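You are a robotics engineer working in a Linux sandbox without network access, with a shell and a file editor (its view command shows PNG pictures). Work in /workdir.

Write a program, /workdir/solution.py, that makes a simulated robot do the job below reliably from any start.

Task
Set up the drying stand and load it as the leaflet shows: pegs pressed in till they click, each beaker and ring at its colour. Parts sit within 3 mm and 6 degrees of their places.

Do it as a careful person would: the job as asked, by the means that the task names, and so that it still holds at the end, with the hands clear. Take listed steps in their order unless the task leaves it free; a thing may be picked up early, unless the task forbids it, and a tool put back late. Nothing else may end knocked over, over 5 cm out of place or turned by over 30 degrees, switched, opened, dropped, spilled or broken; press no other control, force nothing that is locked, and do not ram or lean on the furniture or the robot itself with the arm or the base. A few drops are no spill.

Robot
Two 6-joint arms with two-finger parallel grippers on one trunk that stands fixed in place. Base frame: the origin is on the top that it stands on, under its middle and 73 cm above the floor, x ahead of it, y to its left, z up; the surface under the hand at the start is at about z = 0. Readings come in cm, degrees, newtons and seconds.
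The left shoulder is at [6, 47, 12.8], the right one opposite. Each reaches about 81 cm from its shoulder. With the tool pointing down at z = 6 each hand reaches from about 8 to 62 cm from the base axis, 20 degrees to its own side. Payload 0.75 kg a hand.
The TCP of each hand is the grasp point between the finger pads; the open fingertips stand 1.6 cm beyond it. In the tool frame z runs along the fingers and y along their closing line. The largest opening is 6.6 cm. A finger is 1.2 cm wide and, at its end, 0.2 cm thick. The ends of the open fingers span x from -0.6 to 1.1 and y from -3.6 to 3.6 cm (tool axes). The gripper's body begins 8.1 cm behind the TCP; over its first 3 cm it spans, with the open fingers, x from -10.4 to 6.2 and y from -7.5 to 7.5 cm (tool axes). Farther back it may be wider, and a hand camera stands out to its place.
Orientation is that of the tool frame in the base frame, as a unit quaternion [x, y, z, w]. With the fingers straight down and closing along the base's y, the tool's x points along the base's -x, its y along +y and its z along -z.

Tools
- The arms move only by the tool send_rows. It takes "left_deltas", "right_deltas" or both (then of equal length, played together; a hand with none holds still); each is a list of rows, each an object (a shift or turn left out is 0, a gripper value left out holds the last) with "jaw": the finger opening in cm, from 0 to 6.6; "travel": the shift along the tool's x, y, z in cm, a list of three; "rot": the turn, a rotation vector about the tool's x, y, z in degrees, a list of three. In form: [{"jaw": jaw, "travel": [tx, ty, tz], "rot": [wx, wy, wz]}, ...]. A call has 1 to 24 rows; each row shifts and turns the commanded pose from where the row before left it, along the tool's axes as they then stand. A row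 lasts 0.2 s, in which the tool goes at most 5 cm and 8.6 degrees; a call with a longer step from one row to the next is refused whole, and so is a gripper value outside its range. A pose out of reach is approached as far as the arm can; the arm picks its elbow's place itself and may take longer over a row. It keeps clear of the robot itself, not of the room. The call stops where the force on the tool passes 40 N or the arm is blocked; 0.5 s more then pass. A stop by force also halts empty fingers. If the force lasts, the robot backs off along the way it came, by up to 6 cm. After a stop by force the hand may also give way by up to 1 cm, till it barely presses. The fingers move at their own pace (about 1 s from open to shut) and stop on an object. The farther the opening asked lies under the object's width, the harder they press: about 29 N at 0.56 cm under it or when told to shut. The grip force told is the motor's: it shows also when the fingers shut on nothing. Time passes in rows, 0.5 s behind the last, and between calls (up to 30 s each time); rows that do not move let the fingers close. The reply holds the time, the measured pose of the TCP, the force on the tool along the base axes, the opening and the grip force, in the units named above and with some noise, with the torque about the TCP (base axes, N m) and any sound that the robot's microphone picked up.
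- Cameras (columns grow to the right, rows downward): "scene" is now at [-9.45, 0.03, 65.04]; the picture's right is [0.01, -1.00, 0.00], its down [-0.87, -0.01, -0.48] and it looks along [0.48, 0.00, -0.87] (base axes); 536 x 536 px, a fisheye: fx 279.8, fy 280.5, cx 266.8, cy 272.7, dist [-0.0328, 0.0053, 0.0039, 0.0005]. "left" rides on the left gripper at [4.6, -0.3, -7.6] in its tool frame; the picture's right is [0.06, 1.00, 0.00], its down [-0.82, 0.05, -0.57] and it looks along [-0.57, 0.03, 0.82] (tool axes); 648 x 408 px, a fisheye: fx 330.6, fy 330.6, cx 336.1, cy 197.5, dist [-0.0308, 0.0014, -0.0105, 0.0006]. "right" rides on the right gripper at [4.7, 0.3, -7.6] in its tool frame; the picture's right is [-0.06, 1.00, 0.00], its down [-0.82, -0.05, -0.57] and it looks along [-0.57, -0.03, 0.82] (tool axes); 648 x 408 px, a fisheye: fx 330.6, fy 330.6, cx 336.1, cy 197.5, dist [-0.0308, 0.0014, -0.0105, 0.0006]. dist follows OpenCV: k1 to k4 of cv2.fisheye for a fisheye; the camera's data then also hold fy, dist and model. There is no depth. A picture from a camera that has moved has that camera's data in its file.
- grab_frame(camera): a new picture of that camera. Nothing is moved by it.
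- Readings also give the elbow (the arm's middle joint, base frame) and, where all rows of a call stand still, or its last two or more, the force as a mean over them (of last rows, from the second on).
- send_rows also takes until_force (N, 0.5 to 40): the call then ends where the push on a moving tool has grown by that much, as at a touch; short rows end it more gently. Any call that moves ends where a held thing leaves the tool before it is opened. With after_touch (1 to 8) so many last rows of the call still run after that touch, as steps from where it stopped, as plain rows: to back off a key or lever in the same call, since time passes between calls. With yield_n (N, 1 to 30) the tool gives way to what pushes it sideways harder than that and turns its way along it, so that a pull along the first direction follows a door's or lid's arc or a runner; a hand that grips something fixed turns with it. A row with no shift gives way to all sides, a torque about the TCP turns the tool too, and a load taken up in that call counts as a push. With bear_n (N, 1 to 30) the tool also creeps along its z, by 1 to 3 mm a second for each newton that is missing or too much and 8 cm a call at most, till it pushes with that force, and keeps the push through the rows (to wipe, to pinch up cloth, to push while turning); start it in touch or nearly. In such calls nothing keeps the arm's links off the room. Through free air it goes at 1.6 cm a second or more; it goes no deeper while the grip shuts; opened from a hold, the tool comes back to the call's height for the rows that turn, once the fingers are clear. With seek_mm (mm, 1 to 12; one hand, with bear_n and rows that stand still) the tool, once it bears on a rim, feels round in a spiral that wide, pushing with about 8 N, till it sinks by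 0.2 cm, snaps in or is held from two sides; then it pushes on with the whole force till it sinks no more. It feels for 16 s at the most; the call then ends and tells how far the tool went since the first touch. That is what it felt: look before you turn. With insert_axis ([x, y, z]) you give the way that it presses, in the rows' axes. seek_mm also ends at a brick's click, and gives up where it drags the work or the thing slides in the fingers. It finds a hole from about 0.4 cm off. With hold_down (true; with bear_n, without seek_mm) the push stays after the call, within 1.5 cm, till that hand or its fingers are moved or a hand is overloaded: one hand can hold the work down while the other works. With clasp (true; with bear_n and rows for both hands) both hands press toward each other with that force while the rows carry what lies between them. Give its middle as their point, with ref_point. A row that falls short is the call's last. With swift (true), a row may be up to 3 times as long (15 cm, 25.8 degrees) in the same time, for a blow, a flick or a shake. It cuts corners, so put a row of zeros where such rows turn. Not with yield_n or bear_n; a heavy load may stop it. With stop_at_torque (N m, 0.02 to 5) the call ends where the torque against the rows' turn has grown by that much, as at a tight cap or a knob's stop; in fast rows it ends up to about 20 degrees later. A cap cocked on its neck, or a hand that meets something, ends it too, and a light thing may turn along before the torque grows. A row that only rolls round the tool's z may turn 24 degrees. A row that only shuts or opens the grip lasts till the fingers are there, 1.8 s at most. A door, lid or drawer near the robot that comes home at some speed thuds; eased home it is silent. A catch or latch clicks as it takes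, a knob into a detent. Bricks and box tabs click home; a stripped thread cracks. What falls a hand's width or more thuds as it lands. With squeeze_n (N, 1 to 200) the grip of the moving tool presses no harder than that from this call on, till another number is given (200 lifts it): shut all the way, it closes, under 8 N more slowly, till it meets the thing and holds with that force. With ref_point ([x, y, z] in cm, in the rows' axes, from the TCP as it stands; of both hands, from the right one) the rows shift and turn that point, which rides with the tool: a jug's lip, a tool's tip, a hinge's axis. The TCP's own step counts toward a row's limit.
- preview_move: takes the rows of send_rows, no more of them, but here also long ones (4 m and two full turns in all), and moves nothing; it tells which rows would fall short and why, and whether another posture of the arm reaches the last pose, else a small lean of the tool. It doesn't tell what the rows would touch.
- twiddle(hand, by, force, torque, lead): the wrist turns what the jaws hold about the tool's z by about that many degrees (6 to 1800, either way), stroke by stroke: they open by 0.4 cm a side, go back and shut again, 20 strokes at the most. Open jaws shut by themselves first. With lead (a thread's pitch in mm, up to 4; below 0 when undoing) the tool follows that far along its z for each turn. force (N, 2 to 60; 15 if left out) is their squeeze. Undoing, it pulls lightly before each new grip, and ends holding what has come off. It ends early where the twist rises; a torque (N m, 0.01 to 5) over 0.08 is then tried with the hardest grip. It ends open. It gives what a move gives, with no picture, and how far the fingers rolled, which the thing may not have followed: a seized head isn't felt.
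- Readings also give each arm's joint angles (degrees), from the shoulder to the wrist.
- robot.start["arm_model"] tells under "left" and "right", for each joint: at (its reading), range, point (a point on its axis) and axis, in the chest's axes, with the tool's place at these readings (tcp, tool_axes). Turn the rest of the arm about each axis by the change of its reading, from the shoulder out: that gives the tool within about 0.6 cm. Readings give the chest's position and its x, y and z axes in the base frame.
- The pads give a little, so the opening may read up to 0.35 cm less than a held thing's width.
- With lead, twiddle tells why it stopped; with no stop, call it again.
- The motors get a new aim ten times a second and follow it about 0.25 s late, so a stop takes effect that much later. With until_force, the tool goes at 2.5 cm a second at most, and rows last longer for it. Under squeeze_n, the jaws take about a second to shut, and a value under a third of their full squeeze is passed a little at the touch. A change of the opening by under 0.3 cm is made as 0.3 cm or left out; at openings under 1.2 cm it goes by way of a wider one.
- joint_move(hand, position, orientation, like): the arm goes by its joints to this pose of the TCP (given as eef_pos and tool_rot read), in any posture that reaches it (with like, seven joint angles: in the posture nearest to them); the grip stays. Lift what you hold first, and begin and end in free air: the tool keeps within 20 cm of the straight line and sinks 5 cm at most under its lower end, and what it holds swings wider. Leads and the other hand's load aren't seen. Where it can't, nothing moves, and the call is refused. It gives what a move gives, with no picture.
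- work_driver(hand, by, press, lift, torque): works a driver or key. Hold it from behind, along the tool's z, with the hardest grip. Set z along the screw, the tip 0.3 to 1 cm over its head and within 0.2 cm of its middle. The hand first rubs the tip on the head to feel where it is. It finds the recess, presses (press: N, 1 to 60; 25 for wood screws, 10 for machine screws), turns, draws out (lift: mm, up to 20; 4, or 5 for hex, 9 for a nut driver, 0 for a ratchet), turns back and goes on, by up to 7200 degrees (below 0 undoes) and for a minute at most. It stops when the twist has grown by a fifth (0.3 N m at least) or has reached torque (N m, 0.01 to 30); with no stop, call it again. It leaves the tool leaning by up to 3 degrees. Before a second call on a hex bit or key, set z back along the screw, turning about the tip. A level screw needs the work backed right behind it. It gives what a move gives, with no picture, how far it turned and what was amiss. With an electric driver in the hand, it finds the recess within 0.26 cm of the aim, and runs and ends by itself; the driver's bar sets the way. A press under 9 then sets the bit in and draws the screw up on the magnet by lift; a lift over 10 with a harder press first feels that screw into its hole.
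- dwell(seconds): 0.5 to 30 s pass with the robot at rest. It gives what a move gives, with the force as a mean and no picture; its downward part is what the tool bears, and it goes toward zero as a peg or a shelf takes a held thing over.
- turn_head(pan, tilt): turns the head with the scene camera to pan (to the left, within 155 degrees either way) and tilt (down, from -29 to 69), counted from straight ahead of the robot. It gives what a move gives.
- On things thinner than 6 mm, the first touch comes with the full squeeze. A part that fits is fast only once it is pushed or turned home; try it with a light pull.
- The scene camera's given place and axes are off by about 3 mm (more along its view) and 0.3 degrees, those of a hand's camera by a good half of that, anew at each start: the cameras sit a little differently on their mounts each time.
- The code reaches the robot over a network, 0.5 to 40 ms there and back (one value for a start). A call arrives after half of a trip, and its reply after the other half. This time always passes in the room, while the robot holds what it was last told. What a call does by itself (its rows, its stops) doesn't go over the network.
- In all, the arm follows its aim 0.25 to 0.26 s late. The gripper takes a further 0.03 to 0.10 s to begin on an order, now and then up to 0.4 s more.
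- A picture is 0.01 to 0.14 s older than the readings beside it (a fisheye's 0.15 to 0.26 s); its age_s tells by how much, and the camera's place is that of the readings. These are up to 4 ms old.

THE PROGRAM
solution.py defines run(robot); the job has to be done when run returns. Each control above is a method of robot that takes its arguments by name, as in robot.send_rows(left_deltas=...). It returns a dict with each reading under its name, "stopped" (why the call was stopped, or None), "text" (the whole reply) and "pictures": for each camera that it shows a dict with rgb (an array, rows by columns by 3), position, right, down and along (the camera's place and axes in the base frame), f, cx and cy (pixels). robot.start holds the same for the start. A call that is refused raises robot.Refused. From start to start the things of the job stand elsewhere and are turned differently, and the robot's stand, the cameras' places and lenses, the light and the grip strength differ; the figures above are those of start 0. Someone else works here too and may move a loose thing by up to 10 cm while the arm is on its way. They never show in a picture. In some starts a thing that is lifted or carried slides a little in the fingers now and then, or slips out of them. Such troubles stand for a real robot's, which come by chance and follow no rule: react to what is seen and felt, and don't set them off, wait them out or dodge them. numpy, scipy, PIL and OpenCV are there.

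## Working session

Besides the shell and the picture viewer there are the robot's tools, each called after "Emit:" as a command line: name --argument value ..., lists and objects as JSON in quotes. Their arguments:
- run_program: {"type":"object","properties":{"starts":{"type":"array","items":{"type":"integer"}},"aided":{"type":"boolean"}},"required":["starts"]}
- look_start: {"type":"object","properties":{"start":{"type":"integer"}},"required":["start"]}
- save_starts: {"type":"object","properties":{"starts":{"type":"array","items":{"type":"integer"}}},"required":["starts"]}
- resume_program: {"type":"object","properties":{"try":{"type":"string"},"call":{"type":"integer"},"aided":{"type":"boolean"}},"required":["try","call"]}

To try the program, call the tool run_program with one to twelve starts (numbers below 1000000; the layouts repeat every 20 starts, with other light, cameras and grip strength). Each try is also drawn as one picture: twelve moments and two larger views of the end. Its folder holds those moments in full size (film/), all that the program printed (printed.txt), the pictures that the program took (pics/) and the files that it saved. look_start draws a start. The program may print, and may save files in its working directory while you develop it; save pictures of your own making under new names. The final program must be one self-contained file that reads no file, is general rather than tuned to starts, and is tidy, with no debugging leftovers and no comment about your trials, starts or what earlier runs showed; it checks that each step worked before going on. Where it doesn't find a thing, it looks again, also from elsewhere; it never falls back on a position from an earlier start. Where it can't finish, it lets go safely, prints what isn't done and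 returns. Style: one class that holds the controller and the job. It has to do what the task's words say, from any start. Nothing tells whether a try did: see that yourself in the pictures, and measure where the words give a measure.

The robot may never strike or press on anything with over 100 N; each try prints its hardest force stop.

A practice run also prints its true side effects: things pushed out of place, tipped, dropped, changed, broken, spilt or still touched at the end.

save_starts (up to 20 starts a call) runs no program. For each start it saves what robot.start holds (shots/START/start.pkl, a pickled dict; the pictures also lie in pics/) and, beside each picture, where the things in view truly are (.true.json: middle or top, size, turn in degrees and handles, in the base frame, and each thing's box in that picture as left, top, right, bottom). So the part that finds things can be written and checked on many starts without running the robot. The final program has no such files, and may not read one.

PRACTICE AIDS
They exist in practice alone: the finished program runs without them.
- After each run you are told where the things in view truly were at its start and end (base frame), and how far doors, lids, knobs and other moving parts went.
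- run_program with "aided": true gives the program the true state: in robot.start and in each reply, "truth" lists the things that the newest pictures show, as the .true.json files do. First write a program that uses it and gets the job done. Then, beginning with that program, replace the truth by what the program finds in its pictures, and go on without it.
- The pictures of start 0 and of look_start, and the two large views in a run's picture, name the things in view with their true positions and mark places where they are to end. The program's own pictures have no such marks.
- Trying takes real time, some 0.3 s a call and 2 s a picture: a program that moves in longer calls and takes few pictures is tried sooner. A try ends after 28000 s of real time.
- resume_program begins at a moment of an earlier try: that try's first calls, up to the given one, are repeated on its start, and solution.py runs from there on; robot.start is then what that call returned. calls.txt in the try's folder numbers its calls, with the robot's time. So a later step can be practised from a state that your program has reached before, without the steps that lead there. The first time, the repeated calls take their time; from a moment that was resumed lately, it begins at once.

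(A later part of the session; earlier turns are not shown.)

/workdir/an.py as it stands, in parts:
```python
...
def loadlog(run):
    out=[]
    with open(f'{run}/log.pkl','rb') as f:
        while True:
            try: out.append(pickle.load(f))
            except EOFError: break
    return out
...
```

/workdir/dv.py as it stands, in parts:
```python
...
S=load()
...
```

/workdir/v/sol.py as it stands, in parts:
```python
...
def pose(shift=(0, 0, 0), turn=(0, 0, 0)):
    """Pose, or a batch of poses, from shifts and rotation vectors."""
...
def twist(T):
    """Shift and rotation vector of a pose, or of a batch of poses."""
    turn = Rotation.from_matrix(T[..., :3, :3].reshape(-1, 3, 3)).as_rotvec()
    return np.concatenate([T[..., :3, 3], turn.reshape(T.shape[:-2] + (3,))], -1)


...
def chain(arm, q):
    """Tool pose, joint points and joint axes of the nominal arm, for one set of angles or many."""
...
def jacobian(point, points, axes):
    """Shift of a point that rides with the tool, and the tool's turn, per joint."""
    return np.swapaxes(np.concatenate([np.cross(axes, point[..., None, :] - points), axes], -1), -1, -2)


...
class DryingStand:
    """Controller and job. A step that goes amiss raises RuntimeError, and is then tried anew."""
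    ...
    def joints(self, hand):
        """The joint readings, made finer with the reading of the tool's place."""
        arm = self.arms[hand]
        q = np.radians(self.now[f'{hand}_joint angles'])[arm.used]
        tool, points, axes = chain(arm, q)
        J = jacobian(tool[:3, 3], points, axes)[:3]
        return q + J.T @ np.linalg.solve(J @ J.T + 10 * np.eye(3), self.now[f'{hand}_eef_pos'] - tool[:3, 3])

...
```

```bash
cd /workdir && cat > t30.py <<'E'
from dv import *
def data(run,h):
    log=loadlog(run); st=log[0][3]; job=S.DryingStand(types.SimpleNamespace(start=st)); arm=job.arms[h]
    meas=lambda d:S.pose(d[h+'_eef_pos'],S.Rotation.from_quat(d[h+'_tool_rot']).as_rotvec())
    T=meas(st); out=[]
    for n,name,kw,d in log[1:]:
        if h+'_deltas' in kw:
            Ts=[T]
            for r in kw[h+'_deltas']:
                T=T@S.pose(r.get('travel',[0,0,0]),np.radians(r.get('rot',[0,0,0]))); Ts.append(T)
            job.now=d; q=job.joints(h); M=meas(d); C,P,A=S.chain(arm,q); J=S.jacobian(C[:3,3],P,A)
            err=np.r_[T[:3,3]-M[:3,3],S.twist(T@np.linalg.inv(M))[3:]]
            if d['stopped']: T=M
            out.append(types.SimpleNamespace(n=n,Ts=Ts,q=q,M=M,J=J,err=err,e=np.linalg.solve(J,err),d=d,raw=np.array(d[h+'_joint angles'])[arm.used]))
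    return arm,out
if __name__=='__main__':
    arm,o=data(glob.glob('runs/'+sys.argv[1]+'*')[0],'right'); f=lambda a:np.array2string(a,formatter={'float_kind':'{:5.2f}'.format})
    for a,b in zip(o,o[1:]):
        if int(sys.argv[2])<=b.n<=int(sys.argv[3]):
            dT=np.r_[b.Ts[-1][:3,3]-b.Ts[0][:3,3],S.twist(b.Ts[-1]@np.linalg.inv(b.Ts[0]))[3:]]
            print(b.n,len(b.Ts)-1,'|d| %.1fmm %.2f'%(np.linalg.norm(dT[:3])*10,np.degrees(np.linalg.norm(dT[3:]))),'dc',f(np.degrees(np.linalg.solve(b.J,dT))),'dq',f(np.degrees(b.q-a.q)),'e',f(np.degrees(b.e)))
E
python3 t30.py 008 26 125
```

```text
26 7 |d| 64.1mm 0.69 dc [-0.58  7.28  1.72  0.28 -9.02 -0.22] dq [-0.15  7.05  1.63  0.28 -9.57 -0.00] e [-0.12  0.26  0.60 -0.15 -0.21  0.14]
27 3 |d| 6.0mm 0.54 dc [-0.17 -1.10  0.58 -0.00  0.00  0.00] dq [-0.23 -0.01  0.64  0.03 -0.17 -0.10] e [-0.06 -0.81  0.53 -0.20 -0.04  0.36]
28 3 |d| 2.5mm 0.26 dc [-0.03 -0.46  0.20 -0.00 -0.00  0.00] dq [ 0.00 -0.24  0.17  0.00 -0.01  0.10] e [-0.10 -1.02  0.55 -0.16 -0.01  0.17]
29 3 |d| 2.0mm 0.24 dc [-0.03 -0.33  0.10 -0.00 -0.00  0.00] dq [-0.00 -0.27  0.05 -0.04  0.02  0.00] e [-0.13 -1.13  0.68 -0.12 -0.15  0.18]
30 3 |d| 1.1mm 0.13 dc [ 0.00 -0.19  0.06 -0.00 -0.00  0.00] dq [ 0.01 -0.41  0.37  0.00 -0.11 -0.00] e [-0.11 -0.91  0.37 -0.19 -0.04  0.23]
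31 1 |d| 0.0mm 0.00 dc [ 0.00 -0.00  0.00 -0.00 -0.00 -0.00] dq [ 0.00 -0.18  0.22  0.00 -0.20 -0.20] e [-0.10 -0.67  0.05 -0.21  0.30  0.37]
32 6 |d| 30.7mm 0.70 dc [ 0.03 -2.19 -2.98  0.01  4.62 -0.00] dq [-0.03 -2.37 -1.84  0.03  4.20  0.10] e [-0.07 -0.66 -0.86 -0.14  0.56  0.19]
34 11 |d| 265.9mm 24.84 dc [23.13 38.08 -65.25  0.90 28.80 -4.68] dq [30.46 19.86 -32.67 -0.41 14.20  4.60] e [-0.28  0.19 -0.14  0.55  0.09 -0.17]
36 3 |d| 4.8mm 2.03 dc [-0.40 -1.69  3.77  0.54 -4.04 -0.57] dq [-0.47 -0.04  3.12  0.61 -3.56 -0.40] e [-0.19 -1.57  0.71  0.45 -0.50 -0.34]
37 3 |d| 3.7mm 0.39 dc [ 0.36 -0.29  0.14 -0.01 -0.01  0.00] dq [ 0.10 -0.53  0.65 -0.10 -0.48 -0.00] e [ 0.02 -1.40  0.31  0.67 -0.16 -0.30]
38 3 |d| 1.2mm 0.14 dc [-0.00 -0.14  0.01  0.00 -0.01  0.00] dq [ 0.00  0.00  0.00  0.00  0.00  0.00] e [ 0.02 -1.54  0.32  0.67 -0.16 -0.30]
39 3 |d| 1.2mm 0.14 dc [-0.00 -0.14  0.01  0.00 -0.01  0.00] dq [ 0.00 -0.02 -0.02  0.00  0.09 -0.00] e [ 0.02 -1.62  0.28  0.67 -0.18 -0.31]
41 3 |d| 10.7mm 1.52 dc [-0.52  1.79 -1.21  0.37  0.76 -0.03] dq [-0.18 -0.03 -0.44  0.31  0.36 -0.10] e [-0.30  0.23 -0.52  0.68  0.25 -0.26]
43 3 |d| 3.6mm 0.16 dc [-0.01 -0.08 -0.57  0.01  0.79 -0.00] dq [-0.05  0.04 -0.33 -0.02  0.45 -0.00] e [-0.26  0.11 -0.77  0.71  0.60 -0.28]
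45 3 |d| 1.7mm 0.10 dc [ 0.03 -0.02 -0.30  0.03  0.41 -0.00] dq [-0.01 -0.01 -0.37 -0.00  0.43  0.00] e [-0.21  0.15 -0.78  0.72  0.68 -0.23]
47 3 |d| 2.0mm 0.11 dc [ 0.04 -0.04 -0.30  0.03  0.45 -0.00] dq [ 0.00  0.01 -0.84  0.20  1.07 -0.10] e [-0.19  0.03 -0.11  0.61 -0.09 -0.03]
49 3 |d| 3.1mm 0.14 dc [ 0.04 -0.14 -0.34 -0.11  0.56  0.00] dq [-0.00 -0.00  0.01 -0.00  0.31  0.00] e [-0.12 -0.06 -0.56  0.44  0.25 -0.14]
51 3 |d| 1.3mm 0.21 dc [ 0.05  0.05  0.15 -0.11 -0.35  0.00] dq [ 0.01  0.02 -0.27  0.00  0.01  0.00] e [-0.07 -0.09 -0.03  0.30 -0.24 -0.12]
53 3 |d| 7.2mm 0.86 dc [-0.08 -0.83  0.07  0.10 -0.08  0.05] dq [-0.00 -0.01 -0.08  0.00  0.02  0.00] e [-0.18 -0.90  0.10  0.47 -0.31 -0.11]
55 5 |d| 0.0mm 0.00 dc [-0.00  0.00 -0.00  0.00  0.00 -0.00] dq [ 0.00  0.00  0.00  0.00  0.00  0.00] e [-0.18 -0.90  0.10  0.47 -0.31 -0.11]
57 5 |d| 3.2mm 0.41 dc [ 0.03 -0.05 -0.53 -0.06  0.58  0.39] dq [ 0.00  0.01 -0.19 -0.20  0.30  0.40] e [-0.13 -0.86 -0.40  0.55  0.16 -0.12]
59 4 |d| 20.3mm 0.98 dc [-0.02  1.19  1.82  0.33 -2.13 -0.09] dq [-0.02 -0.03  1.33  0.29 -2.05 -0.00] e [-0.13  0.25  0.27  0.58 -0.05 -0.26]
60 3 |d| 3.1mm 0.41 dc [-0.24 -0.00  0.33  0.00  0.00 -0.00] dq [-0.21 -0.02  0.27  0.04 -0.13 -0.20] e [-0.21  0.33  0.23  0.68  0.20  0.01]
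61 3 |d| 4.8mm 0.55 dc [ 0.51 -0.01  0.22 -0.00 -0.00  0.00] dq [ 0.09  0.01  0.35 -0.01 -0.05  0.10] e [ 0.24  0.17  0.36  0.57 -0.07 -0.02]
63 3 |d| 4.6mm 0.40 dc [ 0.02  0.49 -1.51 -0.36  1.03  0.14] dq [ 0.18  0.21 -0.64 -0.20  0.85  0.20] e [ 0.06  0.59 -0.76  0.47  0.40 -0.24]
65 3 |d| 2.2mm 0.12 dc [-0.04 -0.02 -0.38  0.05  0.31 -0.00] dq [ 0.03  0.28 -0.69  0.01  0.51 -0.00] e [-0.01  0.24 -0.37  0.54  0.11 -0.23]
67 3 |d| 0.6mm 0.11 dc [-0.05  0.00  0.08  0.05 -0.00  0.00] dq [ 0.00  0.00  0.00  0.00  0.00  0.00] e [-0.07  0.24 -0.29  0.58  0.10 -0.23]
69 3 |d| 1.5mm 0.10 dc [-0.05  0.04  0.20  0.05 -0.17  0.00] dq [-0.00  0.04 -0.02 -0.00 -0.04 -0.00] e [-0.11  0.36 -0.25  0.61  0.19 -0.23]
71 3 |d| 1.9mm 0.13 dc [-0.05  0.05  0.26  0.05 -0.19  0.00] dq [-0.01 -0.02  0.16 -0.00 -0.32 -0.00] e [-0.18  0.35 -0.02  0.74  0.16 -0.28]
73 3 |d| 2.1mm 0.23 dc [-0.04  0.07  0.25  0.05 -0.10 -0.00] dq [-0.01  0.05  0.00 -0.01  0.03  0.00] e [-0.18  0.37  0.22  0.72  0.04 -0.06]
75 3 |d| 9.1mm 1.20 dc [ 0.19 -0.77 -0.32 -0.23 -0.06  0.04] dq [ 0.00 -0.00  0.03  0.00  0.03  0.00] e [ 0.01 -0.36 -0.20  0.49  0.03 -0.04]
77 5 |d| 0.0mm 0.00 dc [ 0.00 -0.00  0.00 -0.00 -0.00 -0.00] dq [ 0.00  0.00  0.00  0.00  0.00  0.00] e [ 0.01 -0.36 -0.20  0.49  0.03 -0.04]
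78 4 |d| 17.1mm 0.72 dc [-0.01 -1.14 -1.32  0.00  1.76 -0.00] dq [ 0.02 -0.23 -0.91 -0.09  1.35 -0.00] e [-0.01 -1.29 -0.57  0.59  0.41 -0.05]
80 5 |d| 3.0mm 0.54 dc [-0.29 -0.36  0.69  0.30 -0.07 -0.66] dq [ 0.00 -0.43  0.01  0.20 -0.07 -0.10] e [-0.30 -1.22  0.10  0.67  0.39 -0.54]
82 3 |d| 12.2mm 1.31 dc [-0.09 -0.33  2.97  0.04 -3.93 -0.11] dq [-0.04 -0.29  2.68  0.09 -3.12 -0.50] e [-0.34 -1.36  0.55  0.60 -0.47 -0.26]
83 3 |d| 13.5mm 1.49 dc [-0.05  1.51 -0.05 -0.00  0.02  0.00] dq [-0.25  0.00  0.09  0.12 -0.31 -0.30] e [-0.12  0.11  0.49  0.41 -0.23  0.04]
84 3 |d| 4.5mm 0.53 dc [ 0.47 -0.00  0.24 -0.00  0.00  0.00] dq [ 0.36 -0.02  0.50 -0.21 -0.39  0.30] e [-0.02  0.15  0.20  0.67  0.19 -0.18]
85 3 |d| 14.0mm 1.53 dc [-0.52 -1.52  0.10  0.00 -0.03  0.00] dq [-0.13 -0.02  0.32 -0.01 -0.12 -0.00] e [-0.46 -1.39  0.05  0.80  0.20 -0.40]
86 3 |d| 4.8mm 0.69 dc [-0.00 -0.11 -0.58 -0.00 -0.00  0.00] dq [-0.26 -0.12 -0.15  0.21  0.17 -0.40] e [-0.21 -1.31 -0.50  0.61  0.15  0.00]
87 3 |d| 12.8mm 1.37 dc [ 0.25  1.51 -0.19 -0.00  0.03  0.00] dq [-0.00 -0.05 -0.15 -0.00 -0.13  0.10] e [ 0.06  0.25 -0.54  0.57  0.30 -0.05]
88 3 |d| 4.3mm 0.61 dc [ 0.10 -0.00  0.61 -0.00 -0.00 -0.00] dq [ 0.01  0.03 -0.04  0.00  0.15 -0.00] e [ 0.17  0.13  0.26  0.51 -0.03 -0.08]
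89 3 |d| 0.9mm 0.10 dc [ 0.09 -0.00  0.03 -0.00 -0.00  0.00] dq [ 0.20 -0.02  0.03  0.00  0.03  0.20] e [ 0.06  0.17  0.21  0.51 -0.01 -0.12]
91 3 |d| 8.9mm 1.23 dc [-0.14  1.28 -3.75 -0.39  3.54  0.11] dq [-0.01  1.13 -3.21 -0.30  3.38  0.40] e [-0.06  0.26 -0.23  0.40  0.12 -0.44]
93 3 |d| 4.4mm 0.13 dc [ 0.04 -0.22 -0.44  0.04  0.79  0.00] dq [-0.01 -0.04 -0.17 -0.00  0.45  0.00] e [-0.01  0.15 -0.62  0.46  0.59 -0.31]
95 3 |d| 1.0mm 0.08 dc [ 0.05 -0.01  0.16  0.05 -0.18  0.00] dq [ 0.00  0.00  0.00  0.00  0.00  0.00] e [ 0.04  0.14 -0.46  0.50  0.40 -0.31]
97 3 |d| 2.2mm 0.10 dc [ 0.05  0.04  0.32  0.05 -0.40  0.00] dq [ 0.19  0.10 -0.21 -0.10 -0.01 -0.10] e [-0.08  0.05  0.12  0.62 -0.05 -0.33]
99 3 |d| 2.7mm 0.20 dc [-0.08  0.03  0.44  0.12 -0.34  0.00] dq [-0.01 -0.00 -0.01  0.19 -0.01  0.00] e [-0.16  0.06  0.62  0.58 -0.43 -0.29]
101 3 |d| 2.9mm 0.15 dc [-0.07  0.04  0.45 -0.02 -0.35  0.00] dq [ 0.01 -0.03  0.48  0.00 -0.60 -0.00] e [-0.26  0.22  0.43  0.63 -0.02 -0.39]
103 3 |d| 9.4mm 1.06 dc [ 0.09 -0.62 -0.65 -0.06  0.24  0.19] dq [ 0.00  0.04 -0.05  0.00  0.12  0.00] e [-0.15 -0.43 -0.19  0.50  0.13 -0.16]
105 5 |d| 0.0mm 0.00 dc [-0.00 -0.00 -0.00  0.00  0.00 -0.00] dq [ 0.00  0.00  0.00  0.00  0.00  0.00] e [-0.15 -0.43 -0.19  0.50  0.13 -0.16]
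106 3 |d| 7.2mm 0.11 dc [-0.00 -0.23 -0.99 -0.00  1.24 -0.00] dq [ 0.01  0.02 -0.84  0.00  1.15 -0.00] e [-0.14 -0.75 -0.22  0.45  0.08 -0.14]
108 5 |d| 4.1mm 0.96 dc [-0.07 -0.94  0.95 -0.30 -0.79  0.47] dq [ 0.02 -0.18  0.19 -0.19 -0.42  0.50] e [-0.26 -1.56  0.64  0.43 -0.41 -0.20]
110 3 |d| 11.0mm 0.55 dc [-0.23  0.10  1.91  0.44 -2.18 -0.39] dq [-0.00 -0.18  2.33  0.10 -2.38  0.10] e [-0.46 -1.31  0.27  0.71 -0.15 -0.64]
111 3 |d| 2.2mm 0.31 dc [-0.08 -0.01 -0.29  0.00 -0.00  0.00] dq [-0.28 -0.02 -0.02  0.21 -0.01 -0.30] e [-0.29 -1.33  0.05  0.56 -0.20 -0.35]
113 3 |d| 9.8mm 2.05 dc [ 0.26  1.75 -1.24  0.03  1.54 -0.02] dq [-0.01  0.35 -1.30  0.10  1.52 -0.10] e [-0.05  0.07  0.09  0.56 -0.18 -0.36]
115 3 |d| 3.2mm 0.06 dc [ 0.02 -0.10 -0.44 -0.06  0.52  0.00] dq [-0.00  0.11 -0.76 -0.00  0.63  0.00] e [ 0.01 -0.10  0.35  0.40 -0.21 -0.25]
117 3 |d| 1.3mm 0.18 dc [ 0.03 -0.07 -0.07 -0.06  0.32  0.00] dq [-0.00 -0.03  0.05 -0.00 -0.03 -0.00] e [ 0.05 -0.15  0.24  0.35  0.13 -0.24]
119 3 |d| 1.8mm 0.17 dc [ 0.03  0.04  0.25 -0.05 -0.14 -0.00] dq [ 0.00  0.00 -0.00  0.00 -0.00  0.10] e [ 0.08 -0.11  0.49  0.30 -0.01 -0.24]
121 3 |d| 1.8mm 0.17 dc [ 0.03  0.04  0.25 -0.05 -0.14  0.00] dq [ 0.13  0.02 -0.02 -0.23  0.07 -0.10] e [-0.06 -0.14  0.84  0.58 -0.31 -0.36]
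123 3 |d| 2.0mm 0.17 dc [-0.06  0.04  0.28  0.11 -0.21  0.00] dq [ 0.01 -0.02  0.27  0.00 -0.03  0.00] e [-0.13 -0.02  0.76  0.72 -0.39 -0.34]
125 3 |d| 10.0mm 1.02 dc [ 0.01 -0.76 -0.56 -0.05  0.31 -0.14] dq [ 0.04  0.02 -0.12 -0.08  0.07 -0.20] e [-0.14 -0.82  0.36  0.66 -0.20 -0.23]
```

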